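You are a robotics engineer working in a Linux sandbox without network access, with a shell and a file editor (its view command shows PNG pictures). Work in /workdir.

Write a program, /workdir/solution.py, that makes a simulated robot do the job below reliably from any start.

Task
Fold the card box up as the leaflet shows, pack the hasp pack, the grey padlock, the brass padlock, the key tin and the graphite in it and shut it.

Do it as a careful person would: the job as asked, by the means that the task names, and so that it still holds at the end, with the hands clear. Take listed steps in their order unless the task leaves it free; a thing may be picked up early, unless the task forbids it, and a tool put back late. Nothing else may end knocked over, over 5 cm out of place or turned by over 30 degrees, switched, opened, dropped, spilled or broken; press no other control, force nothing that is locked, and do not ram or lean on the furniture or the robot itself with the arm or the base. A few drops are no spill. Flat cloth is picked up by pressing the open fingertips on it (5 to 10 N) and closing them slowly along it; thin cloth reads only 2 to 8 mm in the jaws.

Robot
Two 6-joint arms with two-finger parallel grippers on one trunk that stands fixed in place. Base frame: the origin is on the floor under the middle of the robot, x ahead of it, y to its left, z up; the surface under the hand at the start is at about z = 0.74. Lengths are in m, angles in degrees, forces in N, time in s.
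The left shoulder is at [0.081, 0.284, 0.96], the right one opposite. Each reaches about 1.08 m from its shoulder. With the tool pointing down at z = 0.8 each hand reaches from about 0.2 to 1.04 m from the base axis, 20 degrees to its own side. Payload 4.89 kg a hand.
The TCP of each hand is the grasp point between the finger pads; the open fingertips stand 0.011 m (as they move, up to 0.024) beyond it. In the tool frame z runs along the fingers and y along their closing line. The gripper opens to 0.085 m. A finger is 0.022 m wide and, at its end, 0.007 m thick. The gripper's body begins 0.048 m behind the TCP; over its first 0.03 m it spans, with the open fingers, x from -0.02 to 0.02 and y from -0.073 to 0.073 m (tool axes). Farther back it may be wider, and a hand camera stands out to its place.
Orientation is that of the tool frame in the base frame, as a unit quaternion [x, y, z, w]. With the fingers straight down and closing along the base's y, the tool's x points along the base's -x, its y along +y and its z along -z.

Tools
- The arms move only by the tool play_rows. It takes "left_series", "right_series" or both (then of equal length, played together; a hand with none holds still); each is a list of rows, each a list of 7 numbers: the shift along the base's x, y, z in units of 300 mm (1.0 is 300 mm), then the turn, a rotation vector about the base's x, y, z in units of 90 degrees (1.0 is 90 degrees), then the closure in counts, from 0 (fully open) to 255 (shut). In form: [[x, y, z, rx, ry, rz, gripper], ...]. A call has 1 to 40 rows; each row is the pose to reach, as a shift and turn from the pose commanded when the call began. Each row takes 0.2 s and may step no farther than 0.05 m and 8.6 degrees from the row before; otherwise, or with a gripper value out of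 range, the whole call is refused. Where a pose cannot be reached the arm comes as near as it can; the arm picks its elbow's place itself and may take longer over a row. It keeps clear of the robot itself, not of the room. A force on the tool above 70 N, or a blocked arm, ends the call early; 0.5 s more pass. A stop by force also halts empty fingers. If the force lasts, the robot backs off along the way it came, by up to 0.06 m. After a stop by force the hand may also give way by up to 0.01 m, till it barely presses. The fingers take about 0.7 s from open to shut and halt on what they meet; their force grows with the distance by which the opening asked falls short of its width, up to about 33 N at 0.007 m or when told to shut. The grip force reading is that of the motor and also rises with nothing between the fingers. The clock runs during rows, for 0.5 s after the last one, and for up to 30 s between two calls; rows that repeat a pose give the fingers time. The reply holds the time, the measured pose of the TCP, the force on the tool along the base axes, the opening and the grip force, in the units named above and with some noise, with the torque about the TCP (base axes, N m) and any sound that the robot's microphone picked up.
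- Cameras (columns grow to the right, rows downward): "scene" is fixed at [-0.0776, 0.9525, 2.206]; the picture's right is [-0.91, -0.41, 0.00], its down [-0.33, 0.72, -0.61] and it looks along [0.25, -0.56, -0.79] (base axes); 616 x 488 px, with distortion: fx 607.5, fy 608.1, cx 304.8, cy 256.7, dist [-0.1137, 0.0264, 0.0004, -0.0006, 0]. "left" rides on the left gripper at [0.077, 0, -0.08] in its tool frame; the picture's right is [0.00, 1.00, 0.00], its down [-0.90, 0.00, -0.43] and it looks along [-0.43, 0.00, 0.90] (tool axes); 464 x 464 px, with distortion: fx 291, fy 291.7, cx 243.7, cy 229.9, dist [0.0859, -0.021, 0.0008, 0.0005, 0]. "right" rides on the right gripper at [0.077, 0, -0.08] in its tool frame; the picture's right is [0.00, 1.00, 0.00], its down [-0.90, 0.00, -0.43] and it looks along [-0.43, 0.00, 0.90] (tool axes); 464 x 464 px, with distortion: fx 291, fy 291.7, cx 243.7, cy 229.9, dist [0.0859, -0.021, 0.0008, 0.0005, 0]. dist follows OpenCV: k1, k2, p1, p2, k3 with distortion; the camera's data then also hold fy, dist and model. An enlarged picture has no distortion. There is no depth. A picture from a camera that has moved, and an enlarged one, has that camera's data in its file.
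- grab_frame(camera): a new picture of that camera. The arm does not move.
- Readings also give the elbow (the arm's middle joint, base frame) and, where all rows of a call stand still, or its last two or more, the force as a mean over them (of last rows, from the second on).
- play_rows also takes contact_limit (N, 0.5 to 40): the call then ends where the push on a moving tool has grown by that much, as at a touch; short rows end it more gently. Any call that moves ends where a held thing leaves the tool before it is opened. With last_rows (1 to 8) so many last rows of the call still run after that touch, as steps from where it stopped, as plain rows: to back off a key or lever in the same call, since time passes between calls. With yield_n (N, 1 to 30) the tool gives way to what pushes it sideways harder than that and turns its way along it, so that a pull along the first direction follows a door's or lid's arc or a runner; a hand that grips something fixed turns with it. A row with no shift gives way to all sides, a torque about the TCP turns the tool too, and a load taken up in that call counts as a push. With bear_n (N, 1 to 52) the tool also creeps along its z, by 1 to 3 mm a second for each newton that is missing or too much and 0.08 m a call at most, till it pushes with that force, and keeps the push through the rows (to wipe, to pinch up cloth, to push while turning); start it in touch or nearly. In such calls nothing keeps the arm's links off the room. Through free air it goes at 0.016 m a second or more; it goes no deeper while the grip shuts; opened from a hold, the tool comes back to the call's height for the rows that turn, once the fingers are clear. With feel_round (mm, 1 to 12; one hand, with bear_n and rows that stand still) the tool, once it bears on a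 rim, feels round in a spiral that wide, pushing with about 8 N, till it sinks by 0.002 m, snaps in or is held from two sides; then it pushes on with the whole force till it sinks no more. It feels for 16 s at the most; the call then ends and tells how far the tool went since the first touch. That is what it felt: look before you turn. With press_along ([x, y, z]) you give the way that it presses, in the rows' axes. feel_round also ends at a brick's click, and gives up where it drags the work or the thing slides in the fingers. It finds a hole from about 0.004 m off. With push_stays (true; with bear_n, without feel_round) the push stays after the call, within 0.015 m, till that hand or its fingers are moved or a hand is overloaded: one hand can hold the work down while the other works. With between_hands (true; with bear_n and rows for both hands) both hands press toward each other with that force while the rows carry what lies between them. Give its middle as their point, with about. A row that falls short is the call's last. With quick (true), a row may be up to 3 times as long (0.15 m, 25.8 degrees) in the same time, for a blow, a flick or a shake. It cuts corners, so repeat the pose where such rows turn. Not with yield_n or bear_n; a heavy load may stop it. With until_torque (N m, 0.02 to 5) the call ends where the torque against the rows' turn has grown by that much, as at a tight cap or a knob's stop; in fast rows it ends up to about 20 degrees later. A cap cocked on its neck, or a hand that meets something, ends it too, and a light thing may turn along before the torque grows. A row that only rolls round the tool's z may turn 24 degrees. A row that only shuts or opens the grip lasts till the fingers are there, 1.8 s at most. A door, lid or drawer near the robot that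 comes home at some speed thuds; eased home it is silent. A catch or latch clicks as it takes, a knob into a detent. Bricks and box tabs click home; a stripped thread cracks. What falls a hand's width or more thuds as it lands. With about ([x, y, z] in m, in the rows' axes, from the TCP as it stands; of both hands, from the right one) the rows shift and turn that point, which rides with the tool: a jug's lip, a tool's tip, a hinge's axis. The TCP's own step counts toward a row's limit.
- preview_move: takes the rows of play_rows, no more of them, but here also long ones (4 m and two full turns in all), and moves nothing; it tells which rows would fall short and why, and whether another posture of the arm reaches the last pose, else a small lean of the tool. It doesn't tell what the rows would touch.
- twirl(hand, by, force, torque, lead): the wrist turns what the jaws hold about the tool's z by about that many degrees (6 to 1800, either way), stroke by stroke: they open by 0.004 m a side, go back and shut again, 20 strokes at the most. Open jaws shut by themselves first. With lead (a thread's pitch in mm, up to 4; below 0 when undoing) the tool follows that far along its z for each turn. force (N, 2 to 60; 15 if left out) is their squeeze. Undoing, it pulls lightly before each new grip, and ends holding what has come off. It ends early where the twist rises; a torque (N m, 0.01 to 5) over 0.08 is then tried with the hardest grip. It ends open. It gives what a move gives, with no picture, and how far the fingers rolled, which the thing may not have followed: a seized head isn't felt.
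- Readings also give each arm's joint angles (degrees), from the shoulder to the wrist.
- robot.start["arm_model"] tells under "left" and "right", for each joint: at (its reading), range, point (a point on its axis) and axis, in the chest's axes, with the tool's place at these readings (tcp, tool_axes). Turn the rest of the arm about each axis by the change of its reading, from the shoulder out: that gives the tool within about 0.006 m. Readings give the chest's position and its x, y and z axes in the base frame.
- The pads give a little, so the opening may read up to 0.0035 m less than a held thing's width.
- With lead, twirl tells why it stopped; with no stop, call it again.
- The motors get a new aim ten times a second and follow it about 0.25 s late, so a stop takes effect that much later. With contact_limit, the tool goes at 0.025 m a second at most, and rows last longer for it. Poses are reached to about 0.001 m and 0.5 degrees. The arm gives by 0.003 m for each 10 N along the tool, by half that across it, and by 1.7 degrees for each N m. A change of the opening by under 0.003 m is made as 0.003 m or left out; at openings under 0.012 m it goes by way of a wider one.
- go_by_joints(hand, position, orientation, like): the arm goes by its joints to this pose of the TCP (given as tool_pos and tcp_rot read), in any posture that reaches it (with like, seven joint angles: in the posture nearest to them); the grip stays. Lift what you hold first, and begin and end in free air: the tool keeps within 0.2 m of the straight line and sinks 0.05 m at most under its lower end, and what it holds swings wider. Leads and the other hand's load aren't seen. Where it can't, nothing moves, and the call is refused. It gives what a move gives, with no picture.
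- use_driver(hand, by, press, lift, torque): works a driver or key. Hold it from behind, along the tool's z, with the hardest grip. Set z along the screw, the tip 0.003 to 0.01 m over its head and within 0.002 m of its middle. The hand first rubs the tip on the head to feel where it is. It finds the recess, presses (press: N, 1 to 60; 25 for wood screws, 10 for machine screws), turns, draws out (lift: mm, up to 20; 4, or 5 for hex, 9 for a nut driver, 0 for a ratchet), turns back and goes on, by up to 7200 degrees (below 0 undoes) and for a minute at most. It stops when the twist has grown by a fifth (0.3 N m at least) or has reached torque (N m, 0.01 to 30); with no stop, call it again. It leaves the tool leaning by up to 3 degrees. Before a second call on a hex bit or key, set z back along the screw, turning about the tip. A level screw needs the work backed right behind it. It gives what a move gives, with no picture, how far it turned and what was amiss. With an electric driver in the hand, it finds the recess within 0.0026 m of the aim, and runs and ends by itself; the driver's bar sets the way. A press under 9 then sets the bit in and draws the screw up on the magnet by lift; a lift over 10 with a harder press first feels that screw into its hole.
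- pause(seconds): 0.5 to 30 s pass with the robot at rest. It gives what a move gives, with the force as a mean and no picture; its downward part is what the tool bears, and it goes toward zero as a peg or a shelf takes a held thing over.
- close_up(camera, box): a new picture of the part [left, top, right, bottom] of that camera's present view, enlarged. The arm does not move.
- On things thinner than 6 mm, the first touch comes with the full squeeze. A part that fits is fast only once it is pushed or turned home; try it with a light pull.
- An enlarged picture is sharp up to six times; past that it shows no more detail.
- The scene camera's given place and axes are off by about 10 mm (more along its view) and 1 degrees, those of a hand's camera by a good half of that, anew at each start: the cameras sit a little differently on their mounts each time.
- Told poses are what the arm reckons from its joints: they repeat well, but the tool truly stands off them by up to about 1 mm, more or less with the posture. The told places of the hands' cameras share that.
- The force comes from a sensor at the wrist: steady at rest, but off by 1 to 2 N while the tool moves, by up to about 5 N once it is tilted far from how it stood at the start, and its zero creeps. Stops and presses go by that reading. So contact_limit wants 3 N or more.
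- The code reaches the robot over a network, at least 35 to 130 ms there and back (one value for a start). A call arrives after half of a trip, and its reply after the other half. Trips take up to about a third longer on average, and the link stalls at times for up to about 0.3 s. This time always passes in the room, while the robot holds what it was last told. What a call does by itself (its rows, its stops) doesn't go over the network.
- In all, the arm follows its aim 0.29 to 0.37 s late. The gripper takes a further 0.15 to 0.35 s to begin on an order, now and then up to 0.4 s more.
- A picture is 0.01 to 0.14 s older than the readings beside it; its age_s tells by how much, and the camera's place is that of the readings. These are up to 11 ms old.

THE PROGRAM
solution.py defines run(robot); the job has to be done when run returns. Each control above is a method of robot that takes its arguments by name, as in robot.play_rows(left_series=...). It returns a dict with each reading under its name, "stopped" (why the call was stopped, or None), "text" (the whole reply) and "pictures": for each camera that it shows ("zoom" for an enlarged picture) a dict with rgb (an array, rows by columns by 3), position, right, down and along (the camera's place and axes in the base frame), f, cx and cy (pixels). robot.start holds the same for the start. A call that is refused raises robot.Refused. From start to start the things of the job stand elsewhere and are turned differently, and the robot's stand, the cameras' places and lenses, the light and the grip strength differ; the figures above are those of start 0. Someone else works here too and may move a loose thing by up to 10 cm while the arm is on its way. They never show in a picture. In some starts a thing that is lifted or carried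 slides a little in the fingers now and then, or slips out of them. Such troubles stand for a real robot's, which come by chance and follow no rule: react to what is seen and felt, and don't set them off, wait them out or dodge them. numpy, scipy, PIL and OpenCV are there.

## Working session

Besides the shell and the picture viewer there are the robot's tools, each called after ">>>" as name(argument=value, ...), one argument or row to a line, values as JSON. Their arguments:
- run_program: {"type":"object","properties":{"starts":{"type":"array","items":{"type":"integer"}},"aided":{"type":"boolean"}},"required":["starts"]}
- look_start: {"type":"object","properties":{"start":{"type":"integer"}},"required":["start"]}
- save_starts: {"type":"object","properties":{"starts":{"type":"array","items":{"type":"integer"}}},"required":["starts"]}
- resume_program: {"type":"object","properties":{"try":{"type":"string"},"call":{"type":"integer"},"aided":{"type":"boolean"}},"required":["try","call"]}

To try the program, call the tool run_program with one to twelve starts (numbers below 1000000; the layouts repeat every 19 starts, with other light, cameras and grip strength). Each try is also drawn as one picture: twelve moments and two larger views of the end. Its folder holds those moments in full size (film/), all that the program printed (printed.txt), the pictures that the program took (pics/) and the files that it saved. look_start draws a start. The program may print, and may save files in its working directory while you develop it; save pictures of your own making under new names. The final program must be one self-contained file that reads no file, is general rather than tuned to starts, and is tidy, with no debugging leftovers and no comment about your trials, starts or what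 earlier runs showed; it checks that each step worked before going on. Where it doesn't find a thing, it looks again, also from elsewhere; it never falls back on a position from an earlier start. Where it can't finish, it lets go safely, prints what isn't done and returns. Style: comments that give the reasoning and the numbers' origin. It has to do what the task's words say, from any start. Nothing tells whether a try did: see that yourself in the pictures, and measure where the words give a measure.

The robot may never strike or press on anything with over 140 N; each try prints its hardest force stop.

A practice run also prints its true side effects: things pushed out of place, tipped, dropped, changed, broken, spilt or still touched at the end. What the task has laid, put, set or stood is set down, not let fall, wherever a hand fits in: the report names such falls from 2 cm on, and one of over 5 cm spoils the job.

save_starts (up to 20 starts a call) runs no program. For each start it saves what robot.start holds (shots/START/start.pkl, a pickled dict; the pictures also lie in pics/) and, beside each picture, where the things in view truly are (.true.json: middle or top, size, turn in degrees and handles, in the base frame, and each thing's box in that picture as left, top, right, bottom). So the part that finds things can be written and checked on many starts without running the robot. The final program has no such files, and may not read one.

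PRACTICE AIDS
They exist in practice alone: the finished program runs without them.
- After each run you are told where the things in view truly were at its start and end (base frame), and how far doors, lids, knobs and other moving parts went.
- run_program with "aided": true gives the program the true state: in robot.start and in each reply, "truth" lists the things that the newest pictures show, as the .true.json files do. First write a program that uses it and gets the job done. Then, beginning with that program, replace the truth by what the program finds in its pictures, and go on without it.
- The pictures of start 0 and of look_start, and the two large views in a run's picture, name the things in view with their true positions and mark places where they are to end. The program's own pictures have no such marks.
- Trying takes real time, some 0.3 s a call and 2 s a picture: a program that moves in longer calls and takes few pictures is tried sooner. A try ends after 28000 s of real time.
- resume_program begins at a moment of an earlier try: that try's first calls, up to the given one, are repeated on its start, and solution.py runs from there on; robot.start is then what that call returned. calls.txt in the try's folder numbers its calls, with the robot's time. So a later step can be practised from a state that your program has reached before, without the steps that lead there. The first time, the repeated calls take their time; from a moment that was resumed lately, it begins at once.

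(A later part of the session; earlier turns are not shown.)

View /workdir/v/o.png

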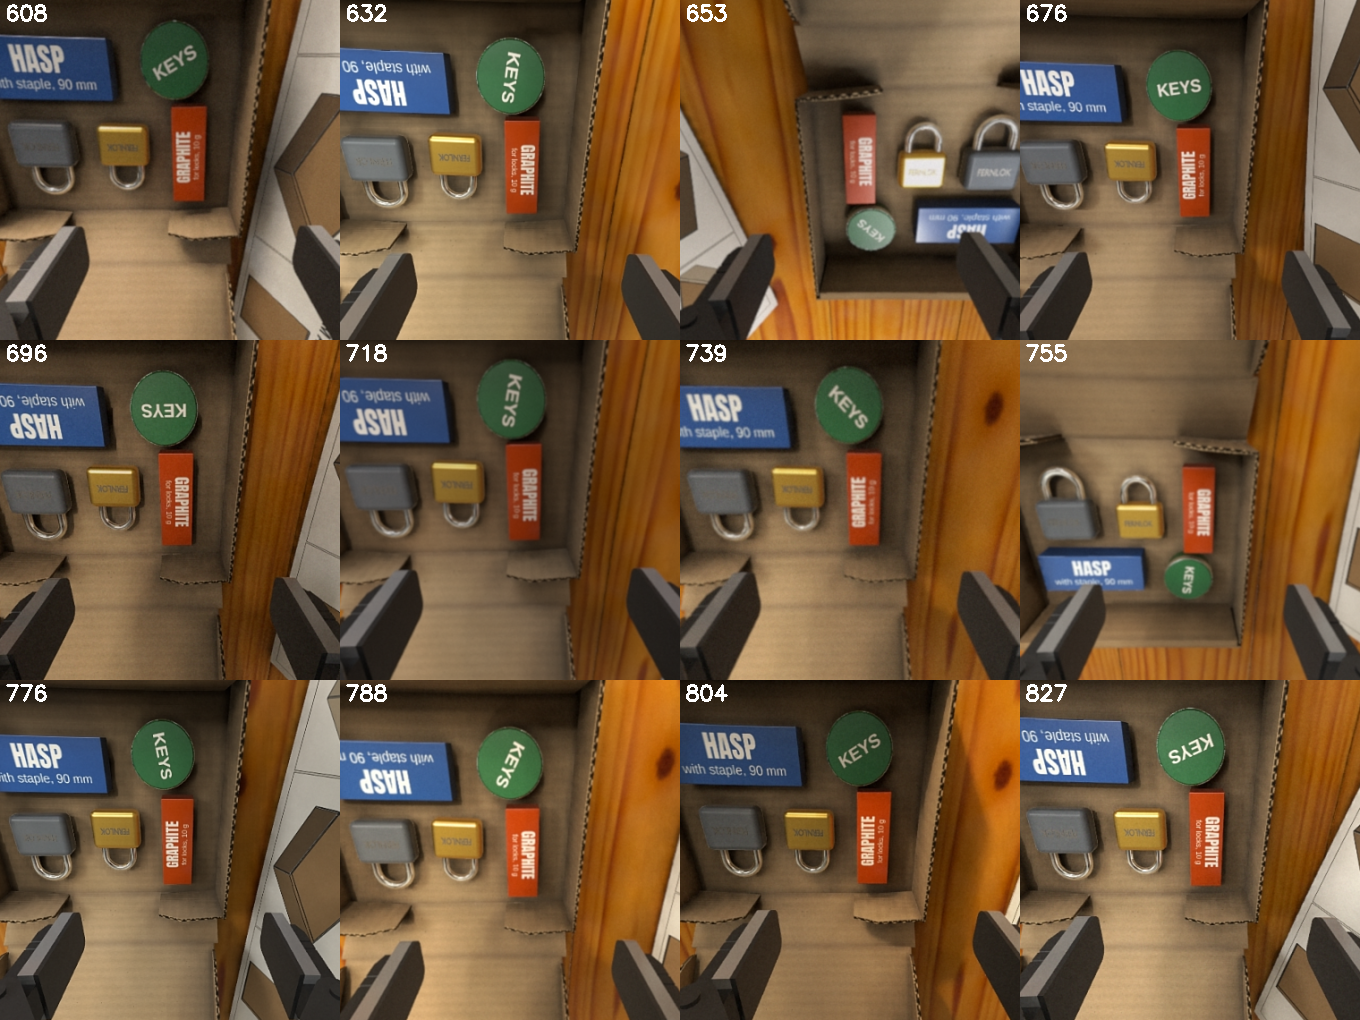

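```bash
cd /workdir && sed -n '17,135p' runs/070_start696/calls.txt | awk '{printf "%s:%s%s ", $1,int($2),substr($4,1,2)}' | fold -w 200; echo; sed -n '17,100p' runs/070_start739/calls.txt | awk '{printf "%s:%s%s ", $1,int($2),substr($4,1,2)}' | fold -w 200; ls runs/070_start696/film
```

```text
17:28pl 18:28gr 19:28gr 20:30pl 21:32pl 22:34pl 23:36pl 24:37pl 25:39pl 26:40pl 27:45pl 28:47pl 29:51pl 30:62pa 31:65pl 32:66pl 33:67pl 34:71pl 35:71gr 36:71gr 37:77pl 38:77gr 39:77gr 40:80pl 41:82pl 
42:84pl 43:85pl 44:86pl 45:88pl 46:90pl 47:93pl 48:95pl 49:97pl 50:101pl 51:102pl 52:106pl 53:110pl 54:110gr 55:110gr 56:115pl 57:115gr 58:115gr 59:118pl 60:120pl 61:122pl 62:123pl 63:127pl 64:137pa 6
5:141pl 66:142pl 67:143pl 68:149pl 69:149gr 70:149gr 71:153pl 72:153gr 73:153gr 74:156pl 75:158pl 76:161pl 77:163pl 78:167pl 79:169pl 80:169gr 81:170gr 82:173pl 83:174gr 84:174gr 85:177pl 86:179pl 87:
181pl 88:182pl 89:183pl 90:185pl 91:187pl 92:190pl 93:193pl 94:197pl 95:207pa 96:211pl 97:212pl 98:213pl 99:218pl 100:218gr 101:218gr 102:222pl 103:222gr 104:222gr 105:226pl 106:228pl 107:230pl 108:23
2pl 109:233pl 110:235pl 111:237pl 112:240pl 113:243pl 114:246pl 115:257pa 116:261pl 117:262pl 118:263pl 119:268pl 120:268gr 121:268gr 122:272pl 123:272gr 124:272gr 125:276pl 126:278pl 127:280pl 128:28
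1pl 129:284pl 130:286pl 131:288pl 132:289pl 133:292pl 134:293pl 135:294pl 
17:27pl 18:27gr 19:27gr 20:29pl 21:31pl 22:33pl 23:35pl 24:36pl 25:39pl 26:41pl 27:44pl 28:47pl 29:50pl 30:61pa 31:64pl 32:65pl 33:66pl 34:71pl 35:71gr 36:71gr 37:76pl 38:76gr 39:76gr 40:79pl 41:80pl 
42:83pl 43:84pl 44:88pl 45:88gr 46:88gr 47:92pl 48:92gr 49:92gr 50:95pl 51:98pl 52:100pl 53:101pl 54:102pl 55:104pl 56:105pl 57:109pl 58:111pl 59:115pl 60:126pa 61:129pl 62:131pl 63:132pl 64:136pl 65:
136gr 66:137gr 67:141pl 68:141gr 69:141gr 70:144pl 71:147pl 72:149pl 73:151pl 74:156pl 75:157pl 76:159pl 77:160pl 78:163pl 79:164pl 80:165pl 81:168pl 82:168gr 83:168gr 84:172pl 85:174pl 86:176pl 87:17
7pl 88:179pl 89:182pl 90:183pl 91:185pl 92:188pl 93:189pl 94:190pl 95:195pl 96:195gr 97:195gr 98:200pl 99:200gr 100:200gr 00_0s.png
01_41s.png
02_77s.png
03_118s.png
04_178s.png
05_219s.png
06_303s.png
07_376s.png
08_521s.png
09_731s.png
10_816s.png
11_920s.png
```

View /workdir/runs/070_start696/film.png

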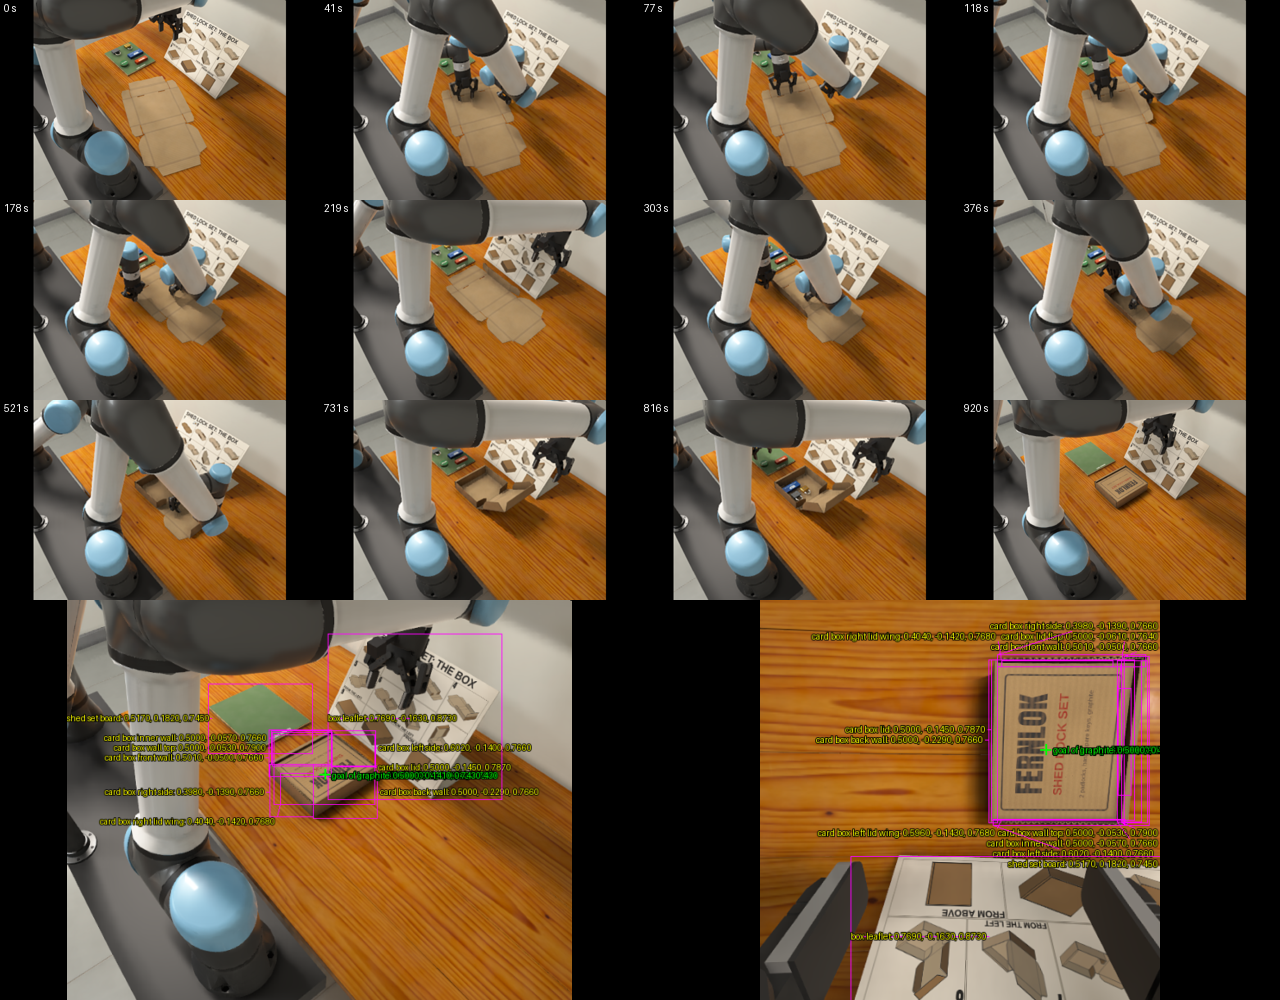

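```bash
cd /workdir && cmp solution.py /tmp/final_070.py && echo same && diff -r src /tmp/src_070 | head; wc -l solution.py src/*.py
```

```text
same
  1823 solution.py
   131 src/a_kin.py
   170 src/b_rig.py
    95 src/c_box.py
   300 src/d_eyes.py
    89 src/dev1.py
    92 src/e_items.py
   317 src/f_work.py
   324 src/g_fold.py
   408 src/h_pack.py
    26 src/hook_drag.py
     2 src/hook_fw.py
     8 src/hook_jam.py
    15 src/hook_lock.py
    28 src/hook_prev.py
    11 src/hook_trace.py
    14 src/i_run.py
    29 src/m.py
  3882 total
```

```bash
cd /workdir && cat runs/070_start696/printed.txt; sed -n 1,110p runs/070_start696/calls.txt
```

```text
Starting the step again: stopped in row 5 (left hand): the force on the tool passed its limit at 70 N (the readings are from after the stop); the commanded pose is now the measured one
The box is folded, packed and shut.
1 2.3 s play_rows
2 2.4 s grab_frame
3 2.6 s grab_frame
4 7.2 s play_rows
5 7.3 s grab_frame
6 7.4 s grab_frame
7 12.4 s play_rows
8 13.9 s play_rows
9 14.0 s grab_frame
10 14.2 s grab_frame
11 16.7 s play_rows
12 16.8 s grab_frame
13 16.9 s grab_frame
14 21.9 s play_rows
15 22.1 s grab_frame
16 22.2 s grab_frame
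17 28.0 s play_rows
18 28.2 s grab_frame
19 28.3 s grab_frame
20 30.5 s play_rows
21 32.4 s play_rows
22 34.5 s play_rows
23 36.5 s play_rows
24 37.6 s play_rows
25 39.5 s play_rows
26 40.8 s play_rows
27 45.4 s play_rows
28 47.7 s play_rows
29 51.4 s play_rows
30 62.0 s pause
31 65.0 s play_rows
32 66.1 s play_rows
33 67.2 s play_rows
34 71.6 s play_rows
35 71.7 s grab_frame
36 71.8 s grab_frame
37 77.0 s play_rows
38 77.1 s grab_frame
39 77.2 s grab_frame
40 80.4 s play_rows
41 82.3 s play_rows
42 84.3 s play_rows
43 85.6 s play_rows
44 86.7 s play_rows
45 88.6 s play_rows
46 90.1 s play_rows
47 93.5 s play_rows
48 95.0 s play_rows
49 97.7 s play_rows
50 101.2 s play_rows
51 102.9 s play_rows
52 106.3 s play_rows
53 110.4 s play_rows
54 110.5 s grab_frame
55 110.7 s grab_frame
56 115.4 s play_rows
57 115.5 s grab_frame
58 115.9 s grab_frame
59 118.5 s play_rows
60 120.4 s play_rows
61 122.3 s play_rows
62 123.6 s play_rows
63 127.3 s play_rows
64 137.9 s pause
65 141.7 s play_rows
66 142.8 s play_rows
67 143.9 s play_rows
68 149.1 s play_rows
69 149.2 s grab_frame
70 149.4 s grab_frame
71 153.5 s play_rows
72 153.6 s grab_frame
73 153.7 s grab_frame
74 156.5 s play_rows
75 158.4 s play_rows
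76 161.9 s play_rows
77 163.2 s play_rows
78 167.2 s play_rows
79 169.8 s play_rows
80 169.9 s grab_frame
81 170.0 s grab_frame
82 173.8 s play_rows
83 174.0 s grab_frame
84 174.1 s grab_frame
85 177.5 s play_rows
86 179.4 s play_rows
87 181.3 s play_rows
88 182.7 s play_rows
89 183.8 s play_rows
90 185.7 s play_rows
91 187.0 s play_rows
92 190.8 s play_rows
93 193.2 s play_rows
94 197.0 s play_rows
95 207.6 s pause
96 211.4 s play_rows
97 212.4 s play_rows
98 213.5 s play_rows
99 218.3 s play_rows
100 218.4 s grab_frame
101 218.5 s grab_frame
102 222.6 s play_rows
103 222.7 s grab_frame
104 222.9 s grab_frame
105 226.3 s play_rows
106 228.2 s play_rows
107 230.2 s play_rows
108 232.1 s play_rows
109 233.2 s play_rows
110 235.1 s play_rows
```

```bash
cd /workdir && cat src/e_items.py src/g_fold.py
```

```text
# Points on a finger: along its width, out from its pad and up from its tip. It is thin at the tip only, and
# flares toward the knuckle; the last 4 mm of that flare are left out, since they merely brush the card aside.
FINGER = np.array([(x, y, z) for x in (-11, -4, 4, 11) for y, z in ((0, 0), (6, 0), (13, 6.5), (19, 38))])


def laid(flat, foot, heading):
    """Points of a flat shape, turned to the heading and put at `foot`."""
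    return foot + np.column_stack([flat, np.zeros(len(flat))]) @ turn(UP * heading).T


class Item:
    """A thing to pack. Its own x runs along its length, on a padlock toward the shackle; the jaws close
    across its width. Sizes are those of its body (mm), hues in degrees."""

    def __init__(self, name, size, hues, place, along, shackle=0, disc=False):
        self.name, self.hues, self.place, self.along = name, hues, place, along
        self.length, self.width, self.height = size
        self.shackle, self.disc = shackle, disc
        corners = ray(np.radians(np.arange(0, 360, 20))).T if disc else [(1, 1), (1, -1), (-1, -1), (-1, 1)]
        self.body = np.multiply(corners, size[:2]) / 2
        foot, top, out = self.length / 2, self.length / 2 + shackle, 0.37 * self.width
        bars = [[(foot, out), (top - 9, out), (top - 9, out - 6), (foot, out - 6)],
                [(top - 9, out), (top, out - 11), (top, 0), (top - 6, 0), (top - 11, out - 6)]]
        self.bars = [np.multiply(bar, (1, s)) for bar in bars for s in (1, -1)] if shackle else []

    def evidence(self, view):
        """Two images that are +1 where the body's colour shows, or a shackle's, and -1 for other colours.
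        Glare and lettering only add white, so hue tells the things apart, and white counts a little for any."""
        hue, colour, light = np.moveaxis(cv2.cvtColor(cv2.GaussianBlur(view.rgb, (0, 0), 0.8), cv2.COLOR_RGB2HSV), 2, 0)
        pale = colour < 0.17
        if self.hues:
            # Card and wood have hues up to about 35, like shaded brass, but card is duller and wood is richer.
            ground = (abs(hue - 32) <= 8) & (abs(colour - 0.65) >= 0.13)
            own = (hue > self.hues[0]) & (hue < self.hues[1]) & ~pale & ~ground
        else:
            own = pale & (light > 40) & (light < 215)
        own = cv2.morphologyEx(cv2.medianBlur(own.astype(np.uint8), 3), cv2.MORPH_CLOSE, np.ones((9, 9))) > 0
        # Chrome mirrors the room and the card, only duller.
        chrome = (pale | (colour < 0.34) & (hue < 60)) & (light > 40)
        return [np.select([own, pale & (light > 150), pale], [1, 0.4, -0.2], -1) * view.free,
                np.where(chrome, 1, -1) * view.free]

    def find(self, view, near, reach, room):
        """Its foot's middle, its heading and the score of the best match within `reach` of the point `near`."""
        evidence, eye = self.evidence(view), view.station()[0]
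        foot, heading, span = np.array(near, float), 0, 0 if self.disc else 180 if self.shackle else 90
        scores = []
        # Seen from aside, a side peeps out from under the top, toward the camera. Only its upper half is well lit,
        # which matters for the exact place but not for telling the thing from others.
        for cell, step, side in ((2, 6, 1), (1, 1, 1), (1, 1, 0.5)):
            plan = Plan(foot, reach + 70, cell, foot[2] + self.height)
            peep = (eye - foot)[:2] * side * self.height / (eye - foot)[2]
            possible = (room.on_table(plan.points) > 0) & (room.from_leaflet(plan.points) > 0)
            layers = [np.where(possible, plan.draw(view, image), -1).astype(np.float32) for image in evidence]
            score, place, heading = plan.best(layers, ((a, self.stamp(plan, a, peep)) for a in
                                                       heading + np.radians(np.arange(-span, span + 1, step))))
            foot[:2], reach, span = place, 0, min(span, step)
            scores.append(score)
        return foot, heading, scores[1]

    def stamp(self, plan, heading, peep):
        """The thing's shape less a border round it, scaled so that a perfect match gives 1.5.
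        Half of a padlock's score comes from its shackle."""
        def part(outlines, weight):
            shape = plan.stamp(outlines, 70)
            border = cv2.dilate(shape, np.ones((3, 3)), iterations=6 // plan.cell) - shape
            return weight * (shape / shape.sum() - 0.5 * border / border.sum())

        R = turn(UP * heading)[:2, :2].T
        body = [np.vstack([self.body @ R, self.body @ R + peep])]
        if self.shackle:
            return [part(body, 0.7), part([bar @ R + peep / 2 for bar in self.bars], 0.3)]
        return [part(body, 1)]

    def outline(self, foot, heading):
        return laid(np.vstack([*np.linspace(self.body, np.roll(self.body, 1, 0), 8), *self.bars]), foot, heading)

    def fingers(self, foot, heading, shift, spare):
        """Where the fingers stand that take it `shift` along from its middle, with `spare` room beside each."""
        return foot + np.vstack([(FINGER + (shift, self.width / 2 + spare, 0)) * (1, side, 1)
                                 for side in (1, -1)]) @ turn(UP * heading).T


# In the order of packing. The places (box frame) leave room for the fingers between the things, and for
# the lid's wings and tuck along the walls.
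ITEMS = [Item("hasp pack", (92, 38, 18), (195, 255), (-37, 30), (1, 0)),
         Item("grey padlock", (36, 45, 18), None, (-52, -22), (0, -1), shackle=29),
         Item("brass padlock", (33, 40, 16), (33, 66), (9.5, -22), (0, -1), shackle=26),
         Item("key tin", (46, 46, 18), (110, 165), (51, 36), (0, 1), disc=True),
         Item("graphite", (78, 26, 18), (-1, 20), (62, -32), (0, 1))]


def sweep(a, b, step):
    """Angles from a to b degrees, in radians."""
    return np.radians(np.linspace(a, b, int(abs(b - a) / step) + 2))


class Folder(Worker):
    """The folds of the leaflet. A crease keeps about 0.6 of the angle that it is bent to, if it is held
    there for some seconds, so each flap is bent far past its place while the other hand holds the card down.

    Flaps are worked with the back of a shut finger, because open fingers curl in under a push. That back is
    5.7 mm off the tool's axis at the tip and steps out to 12.7 mm at 6.5 mm above it."""
    PAD, STEP = 5.7, (12.7, 6.5)

    def flap_poses(self, hinge, out, camera):
        """Gives poses of the shut hand by how far out from the hinge, and how high, its tip is."""
        def at(outward, height):
            return self.box.pose([*(np.array(hinge) + np.array(out) * outward), height], camera)
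        return at

    def pry(self, hand, at, length, start, newtons=16, easing=(15, 50)):
        """Lifts a flap that lies at `start` degrees. The finger stands on the table and pushes the edge with
        15 N, so that friction carries it up along its arc. Gives how far out of place the edge was felt."""
        rig, start = self.rig, start if start > 7 else 0
        out, zero = unit(at(1, 0).p - at(0, 0).p), rig.force(hand)
        span, rise = length * ray(np.radians(start))
        rig.go({hand: [at(length + 9, 3)]}, step=4)
        rig.go({hand: [at(length + 9, -1.5)]}, step=1, rest=1)
        table = -1.5 + max(0.3 * (rig.force(hand) - zero)[2], 0.5)      # the arm gives 0.3 mm a newton
        log("   table", round(table, 1), self.box.axes @ (rig.force(hand) - zero))  # dev
        reach = span - newtons / 2
        for _ in range(3):
            rig.go({hand: [at(self.PAD + reach, table - 0.5)]}, step=4)
            push = (rig.force(hand) - zero) @ out
            slid = (rig.measured(hand).p - at(self.PAD, 0).p) @ out + 1.5 - span
            log("   push", round(push, 1), round(reach, 1), "slid", round(slid, 1), self.box.axes @ rig.force(hand))  # dev
            if push > newtons - 2:
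                break
            reach -= min(4, (newtons - push) / 1.7)      # finger and arm together give 1 mm for 1.7 N
        if push < 8 and not start:
            raise Trouble("the flap's edge was not felt")
        way = []
        for a in sweep(start + 3, 82, 6):
            # From 15 degrees on the flap needs ever less of the push, and the tip moves down its face.
            short = np.interp(np.degrees(a), easing, [span + slid - reach, 3])
            sink = np.interp(np.degrees(a), [10, 50], [0, 5])
            way.append(at(self.PAD + slid + (length - short) * np.cos(a) + 1.5 * np.sin(a),
                          table + (length - 1) * np.sin(a) - sink - rise))
        rig.go({hand: way}, step=8)
        self.show("pried", hand)  # dev
        rig.go({hand: [at(length * 0.6, length - 4), at(length + 8, length - 6), at(length + 12, 8)]}, step=12)
        return 0 if start else slid

    def crease(self, hand, at, length, slid, peak, seconds):
        """Pushes a flap that stands at 25 degrees or more over to `peak`, holds it and lets it come back."""
        def pushing(a):
            if a < np.pi / 2:
                return at(*(length * ray(a) + (slid + 13.5, -15)))
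            # Past the upright the finger's lowest corner bears on the flap, 11 mm from its edge.
            normal = ray(a - np.pi / 2)
            corner = min([(-self.PAD, 0), (-self.STEP[0], self.STEP[1])], key=lambda c: normal @ c)
            return at(*((slid, CARD / 2) + (length - 11) * ray(a) + CARD / 2 * normal - corner))

        self.rig.go({hand: [pushing(a) for a in sweep(30, peak, 10)]}, step=12, rest=1)
        self.rig.wait(seconds)
        self.show("peak", hand)  # dev
        self.rig.go({hand: [pushing(a) for a in sweep(peak, 75, 15)] + [at(length * 0.5 + 18, length + 12)]}, step=12)

    def fold(self, name, hand, along, camera, holding, peak, least):
        """Folds a flap, with the finger `along` its crease, until it stays at `least` degrees."""
        _, hinge, out, outline = PANELS[name]
        length = np.max(np.subtract(outline, hinge) @ out)
        at = self.flap_poses(hinge + along * np.abs(out)[::-1], out, camera)
        holder = HANDS[hand == "left"]

        def act(attempt):
            angle = self.bent.get(name, 0)
            self.arrive({hand: at(length + 9, 10), holder: self.box.pose(*holding)},
                        {hand: at(length + 12, 0)}, {hand: at(-25, 25)})
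            self.hold(holder, out)
            slid = self.pry(hand, at, length, angle) if angle < 25 else 0
            self.bent[name] = 0.58 * peak
            self.crease(hand, at, length, slid, peak + 5 * (angle > least - 20), 10)
            self.release(holder)

        def done():
            self.look(name)
            return self.bent[name] >= least

        self.repeat(act, done)

    def side(self, side):
        s, (hand, d) = SIDES[side], self.hand_for(side)
        # The floor stops the ears, and with them the side, at about 150 degrees.
        self.fold(f"{side} side", hand, 35 * d, (0, d), ((-38 * s, -50 * d, 10), (0, -d), (0, -18 * d), 50), 156, 76)
        self.bent.update({f"{side} {end} ear": -12 for end in ("front", "back")})

    def sides(self):
        """The side with more room goes first. It is then a handle to bring the blank to a better place."""
        room = {"far": self.room.from_leaflet(self.box.point((180, 35 * self.hand_for("far")[1], 5))),
                "near": self.room.on_table(self.box.point((-160, 35 * self.hand_for("near")[1], 0))) - 15}
        log("   side room", room)  # dev
        first, second = sorted(SIDES, key=room.get, reverse=True)
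        try:
            self.side(first)
        except Trouble:
            first, second = second, first
            self.side(first)
        self.side(second)

    def ears(self, end):
        """The inner finger's back sweeps each ear in, while the outer finger passes outside the side wall.
        The jaws then narrow, so that the pad keeps the wall up while the ear is bent on to 155 degrees."""
        e = 1 if end == "front" else -1
        hand, holder = (self.front, self.back)[::e]
        names = {f"{side} {end} ear": s for side, s in SIDES.items()}

        def jaws(s, inner, outer, y, z=16, lean=0):
            """The pose with the two pads this far out from the box's middle; the side stands at 101 mm."""
            return self.box.pose((s * (inner + outer) / 2, e * y, z), (0, e), (s * lean, 0), outer - inner)

        def fold_in(name, s):
            # Folding the side has splayed the ear, by up to 30 degrees.
            outside = np.abs(folded({**self.bent, name: -30})[name][..., 0]).max() + self.STEP[0]
            self.arrive({hand: jaws(s, outside, outside, 126),
                         holder: self.box.pose((0, -60 if e > 0 else 35, 10), (0, -e), (0, -20 * e), 60)},
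                        {hand: jaws(s, 64, 116, 72)})
            self.hold(holder)
            # Leaning outward, the finger meets the ear low down. A push high up would tip the side
            # in instead, and the ear would jam on the card under it.
            self.rig.go({hand: [jaws(s, *a) for a in ((100, 118, 132, 10, 6), (75, 118, 122, 10, 6))]}, step=12, rest=2)
            self.show("ear mid", hand)  # dev
            self.rig.go({hand: [jaws(s, *a) for a in ((66, 118, 104, 13, 3), (64, 116, 72))]}, step=12)
            self.rig.go({hand: [jaws(s, 77, 104, 66)]}, rest=3)
            self.rig.go({hand: [jaws(s, 77, 104, 48)]}, step=8, rest=1)
            self.show("ear peak", hand)  # dev
            back = (77, 104, 70), (66, 116, 76), (66, 116, 104), (66, 116, 112, 75)
            self.rig.go({hand: [jaws(s, *a) for a in back]}, step=14)
            self.bent[name] = 83
            self.release(holder)

        def act(attempt):
            for name, s in names.items():
                if self.bent[name] < 65:
                    fold_in(name, s)

        def done():
            self.look(*names)
            return all(self.bent[name] >= 65 for name in names)

        self.repeat(act, done)

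    def front_wall(self):
        """Raises the front wall by its free end and rolls that over the ears until its tabs click in."""
        hand, rig = self.front, self.rig
        at = self.flap_poses((0, 141.3), (0, 1), (-1, 0))
        creases = ("front wall", "wall top", "inner wall")

        def jaws(inner, outer):
            """The pose with the two fingertips at these (y, z)."""
            (y, z), across = np.add(inner, outer) / 2, np.subtract(outer, inner)
            lean = -np.degrees(np.arctan2(across[1], across[0]))
            return self.box.pose((-45, y, z), (-1, 0), (0, lean), np.linalg.norm(across))

        def touch(wall, top, total):
            """Where a fingertip bears on the inner wall, for these angles of the wall, its top and all three."""
            wall, top, total = np.radians([wall, wall + top, total])
            hinge = np.array([89, CARD / 2]) + 48.9 * ray(wall) + 6.8 * ray(top)
            if total < np.radians(95):
                return hinge + 48 * ray(total) + (13.5, -20)
            normal = ray(total - np.pi / 2)
            corner = min([(0, 0), (-self.PAD, 0), (-self.STEP[0], self.STEP[1])], key=lambda c: normal @ c)
            return hinge + 35 * ray(total) + CARD / 2 * normal - corner

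        def push_over():
            # Each crease takes a share of the bend by its leverage; the shut fingers follow that shape.
            way = [touch(*a) for a in ((0, 3, 40), (2, 5, 60), (8, 8, 78), (17, 10, 94), (35, 23, 115),
                                       (55, 24, 140), (70, 22, 162))]
            rig.go({hand: [jaws(p, p) for p in [(205, 16)] + way]}, step=7, rest=5)
            # The inner finger keeps the end down while the outer one opens out, well round the wall. The jaws
            # follow up to 0.75 s later than the arm, so they get a head start and the arm goes slowly.
            tip = way[-1] - (4, 0)
            rig.go({hand: [jaws(tip, tip + (12, -1))]}, step=2, rest=2)
            rig.go({hand: [jaws(tip, (140, 62))]}, step=2.5, rest=2)
            rig.go({hand: [jaws(tip, outer) for outer in ((138, 30), (118, 30), (102.9, 38))]}, step=4, rest=2)

        def roll_in():
            way = [jaws(touch(90, top, total), (91, z)) for top, total, z in
                   ((22, 182, 36), (22, 197, 32), (22, 215, 28), (25, 232, 24), (32, 247, 20), (45, 260, 17))]
            rig.go({hand: way + [jaws((79.5, 16), (90.5, 16))]}, step=2, rest=3)
            self.bent.update(zip(creases, (90, 92, 88)))
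            self.show("rolled", hand)  # dev

        def top(z, lean=22):
            """The other hand on the wall's top, leaning away from the pinch."""
            return self.box.pose((63, 84, z), (0, -1), (14, -lean))

        def lock():
            # A pinch brings the tabs over their slots. The other hand presses the wall's top, and from 30 N on they
            # snap in as the pinch eases. Pressed without the pinch they wedge on the floor, so each try starts afresh.
            # An arm that is at the end of its reach has to lean more.
            lean = next((a for a in (22, 30) if rig.room_for({hand: rig.aim[hand], self.back: top(46, a)}) > 0), 36)
            for newtons in (44, 52, 52):
                self.travel({self.back: top(66, lean)}, 75)
                rig.go({hand: [jaws((78, 16), (91, 16))]}, step=3, rest=1)
                rig.go({hand: [rig.aim[hand].moved(gap=0)]}, rest=4)
                log("   pinch", round(rig.opening(hand), 1), self.box.axes @ rig.force(hand), self.box.local(rig.measured(hand).tip))  # dev
                # Two walls and the ear between them measure 9 to 10 mm; anything else is a wall that has got away.
                if not 7.5 < rig.opening(hand) < 14:
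                    return
                rig.go({self.back: [top(46, lean)]}, step=3, rest=1)
                self.press(self.back, rig.aim[self.back], newtons)
                rig.go({hand: [rig.aim[hand].moved(gap=11)]}, rest=3)
                self.show(f"press {newtons} clicks {rig.clicks} {self.box.local(rig.measured(self.back).tip)}", hand)  # dev
                if rig.clicks:
                    return
                self.release(self.back)

        def act(attempt):
            wall, _, inner = (self.bent.get(name, 0) for name in creases)
            holding = {self.back: self.box.pose((0, -60, 10), (0, -1), (0, -12), 60)}
            rolled = wall + inner > 75
            if rolled and wall < 40:
                # The inner wall has taken all of the bend, so the wall is raised by its own edge.
                edge = self.flap_poses((0, 89), (0, 1), (-1, 0))
                self.arrive({hand: edge(66, 10), **holding})
                self.hold(self.back, (0, 1))
                self.crease(hand, edge, 53, self.pry(hand, edge, 57, wall) if wall < 25 else 0, 89, 10)
                self.release(self.back)
                return
            if wall >= 80:
                # It is wedged in place, but its tabs are not home.
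                self.arrive({hand: jaws((64, 16), (98, 16))})
            else:
                # A wall that has been rolled before leans half open, and is taken between the fingers.
                outer = np.array([102 + 49 * np.cos(np.radians(wall)), 28])
                self.arrive({hand: jaws(outer + (-66, 50), outer) if rolled else at(61, 10), **holding},
                            {hand: at(64, 0)}, {hand: jaws((72, 67), (138, 30))}, {hand: jaws((56, 60), (91, 36))},
                            {hand: jaws((78, 16), (91, 16)), self.back: top(46)})
                self.hold(self.back, (0, 1))
                if rolled:
                    rig.go({hand: [jaws((56, 72), (102.9, 38))]}, step=4, rest=1)
                else:
                    # Whichever crease yields first takes all of the bend. A hard push makes it the outermost.
                    if inner < 25:
                        self.pry(hand, at, 52, inner, 23, (45, 82))
                    push_over()
                roll_in()
                self.release(self.back)
            lock()
            rig.go({hand: [rig.aim[hand].moved(gap=30)]}, rest=3)
            rig.go({hand: [jaws((70, 90), (100, 90))]}, step=10)
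            self.release(self.back)

        def done():
            self.bent.update(zip(creases, (90, 92, 88)))
            self.look("front wall")
            if self.bent["front wall"] < 80:
                self.bent.update({"wall top": 10, "inner wall": 90})
                self.look("front wall", "inner wall")
                return False
            return rig.clicks

        rig.clicks = 0
        self.repeat(act, done, 6)
        self.bent["front wall"] = 90
        self.bent.update({f"{side} {name}": 89 for side in SIDES for name in ("side", "front ear")})

    def tuck(self):
        """The tuck is the handle to raise the back wall by. It is left at about 67 degrees: from there a
        finger can steer it into the box, where it then bears on the front wall and keeps the lid shut."""
        self.fold("tuck", self.back, 0, (-1, 0), ((0, -175, 10), (0, 1), (0, 20), 60), 112, 55)

    def back_wall(self, end):
        """Swings the back wall upright by the tuck and brings it back to `end` degrees."""
        hand, rig = self.back, self.rig

        def held(wall, lag=0.25, gap=0, depth=18):
            """The pinch on the tuck. The hand turns by the share `lag` less than the wall does."""
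            tuck = self.bent["tuck"] - wall * lag
            a = np.radians(tuck)
            tip = lid_point(wall, 0, LID + depth * np.cos(a), depth * np.sin(a)) - (20, 0, 0)
            return self.box.pose(tip, (-1, 0), (0, wall + tuck - 90), gap)

        def swing(a, b, lag):
            return {hand: [held(wall, lag) for wall in np.degrees(sweep(a, b, 10))]}

        def act(attempt):
            start = self.bent.get("back wall", 0)
            self.arrive({hand: held(start, 0, 36, 50), self.front: self.box.pose((0, -10, 16), (0, -1), (0, 35), 60)},
                        {hand: held(0, 0)}, {hand: held(80, 0.45)})
            self.hold(self.front, newtons=15)
            # The lid's crease takes some of the bend, so the wall is upright at 98 degrees. An arm that
            # has to reach across the box gets less far, and only with its hand steeper.
            peak, lag = next((option for option in ((98, 0.25), (95, 0.35), (88, 0.45), (80, 0.45))
                              if rig.can([swing(start, *option)])), (70, 0.45))
            rig.go({hand: [held(start, 0, 36)]}, step=15)
            rig.go({hand: [held(start, 0)]}, rest=1)
            rig.go(swing(start, peak, lag), step=20, rest=1, carrying=True)
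            self.show(f"raised {peak}", hand)  # dev
            raised.append(attempt)
            if end:
                rig.wait(6 + 10 * attempt)
            rig.go(swing(peak, end + 20, lag), step=20)
            rig.go({hand: [held(end, 0)]}, step=20, rest=0 if end else 15)
            rig.go({hand: [held(end, 0, 40)]}, rest=2)
            rig.go({hand: [held(end, 0, 40, 80)]})
            self.bent["back wall"] = end
            self.release(self.front)

        def done():
            self.look("back wall")
            return raised and (self.bent["back wall"] > 22 if end else self.bent["back wall"] < 20)

        raised = []
        self.repeat(act, done)

    def wings(self):
        """The wings have to stand square or a little more, or they meet the sides when the lid comes down."""
        for side, s in SIDES.items():
            hand, d = self.hand_for(side)
            self.fold(f"{side} wing", hand, -235 + 30 * d, (0, d),
                      ((-25 * s, -232 - 53 * d, 10), (0, -d), (0, -20 * d), 50), 164, 86)
```

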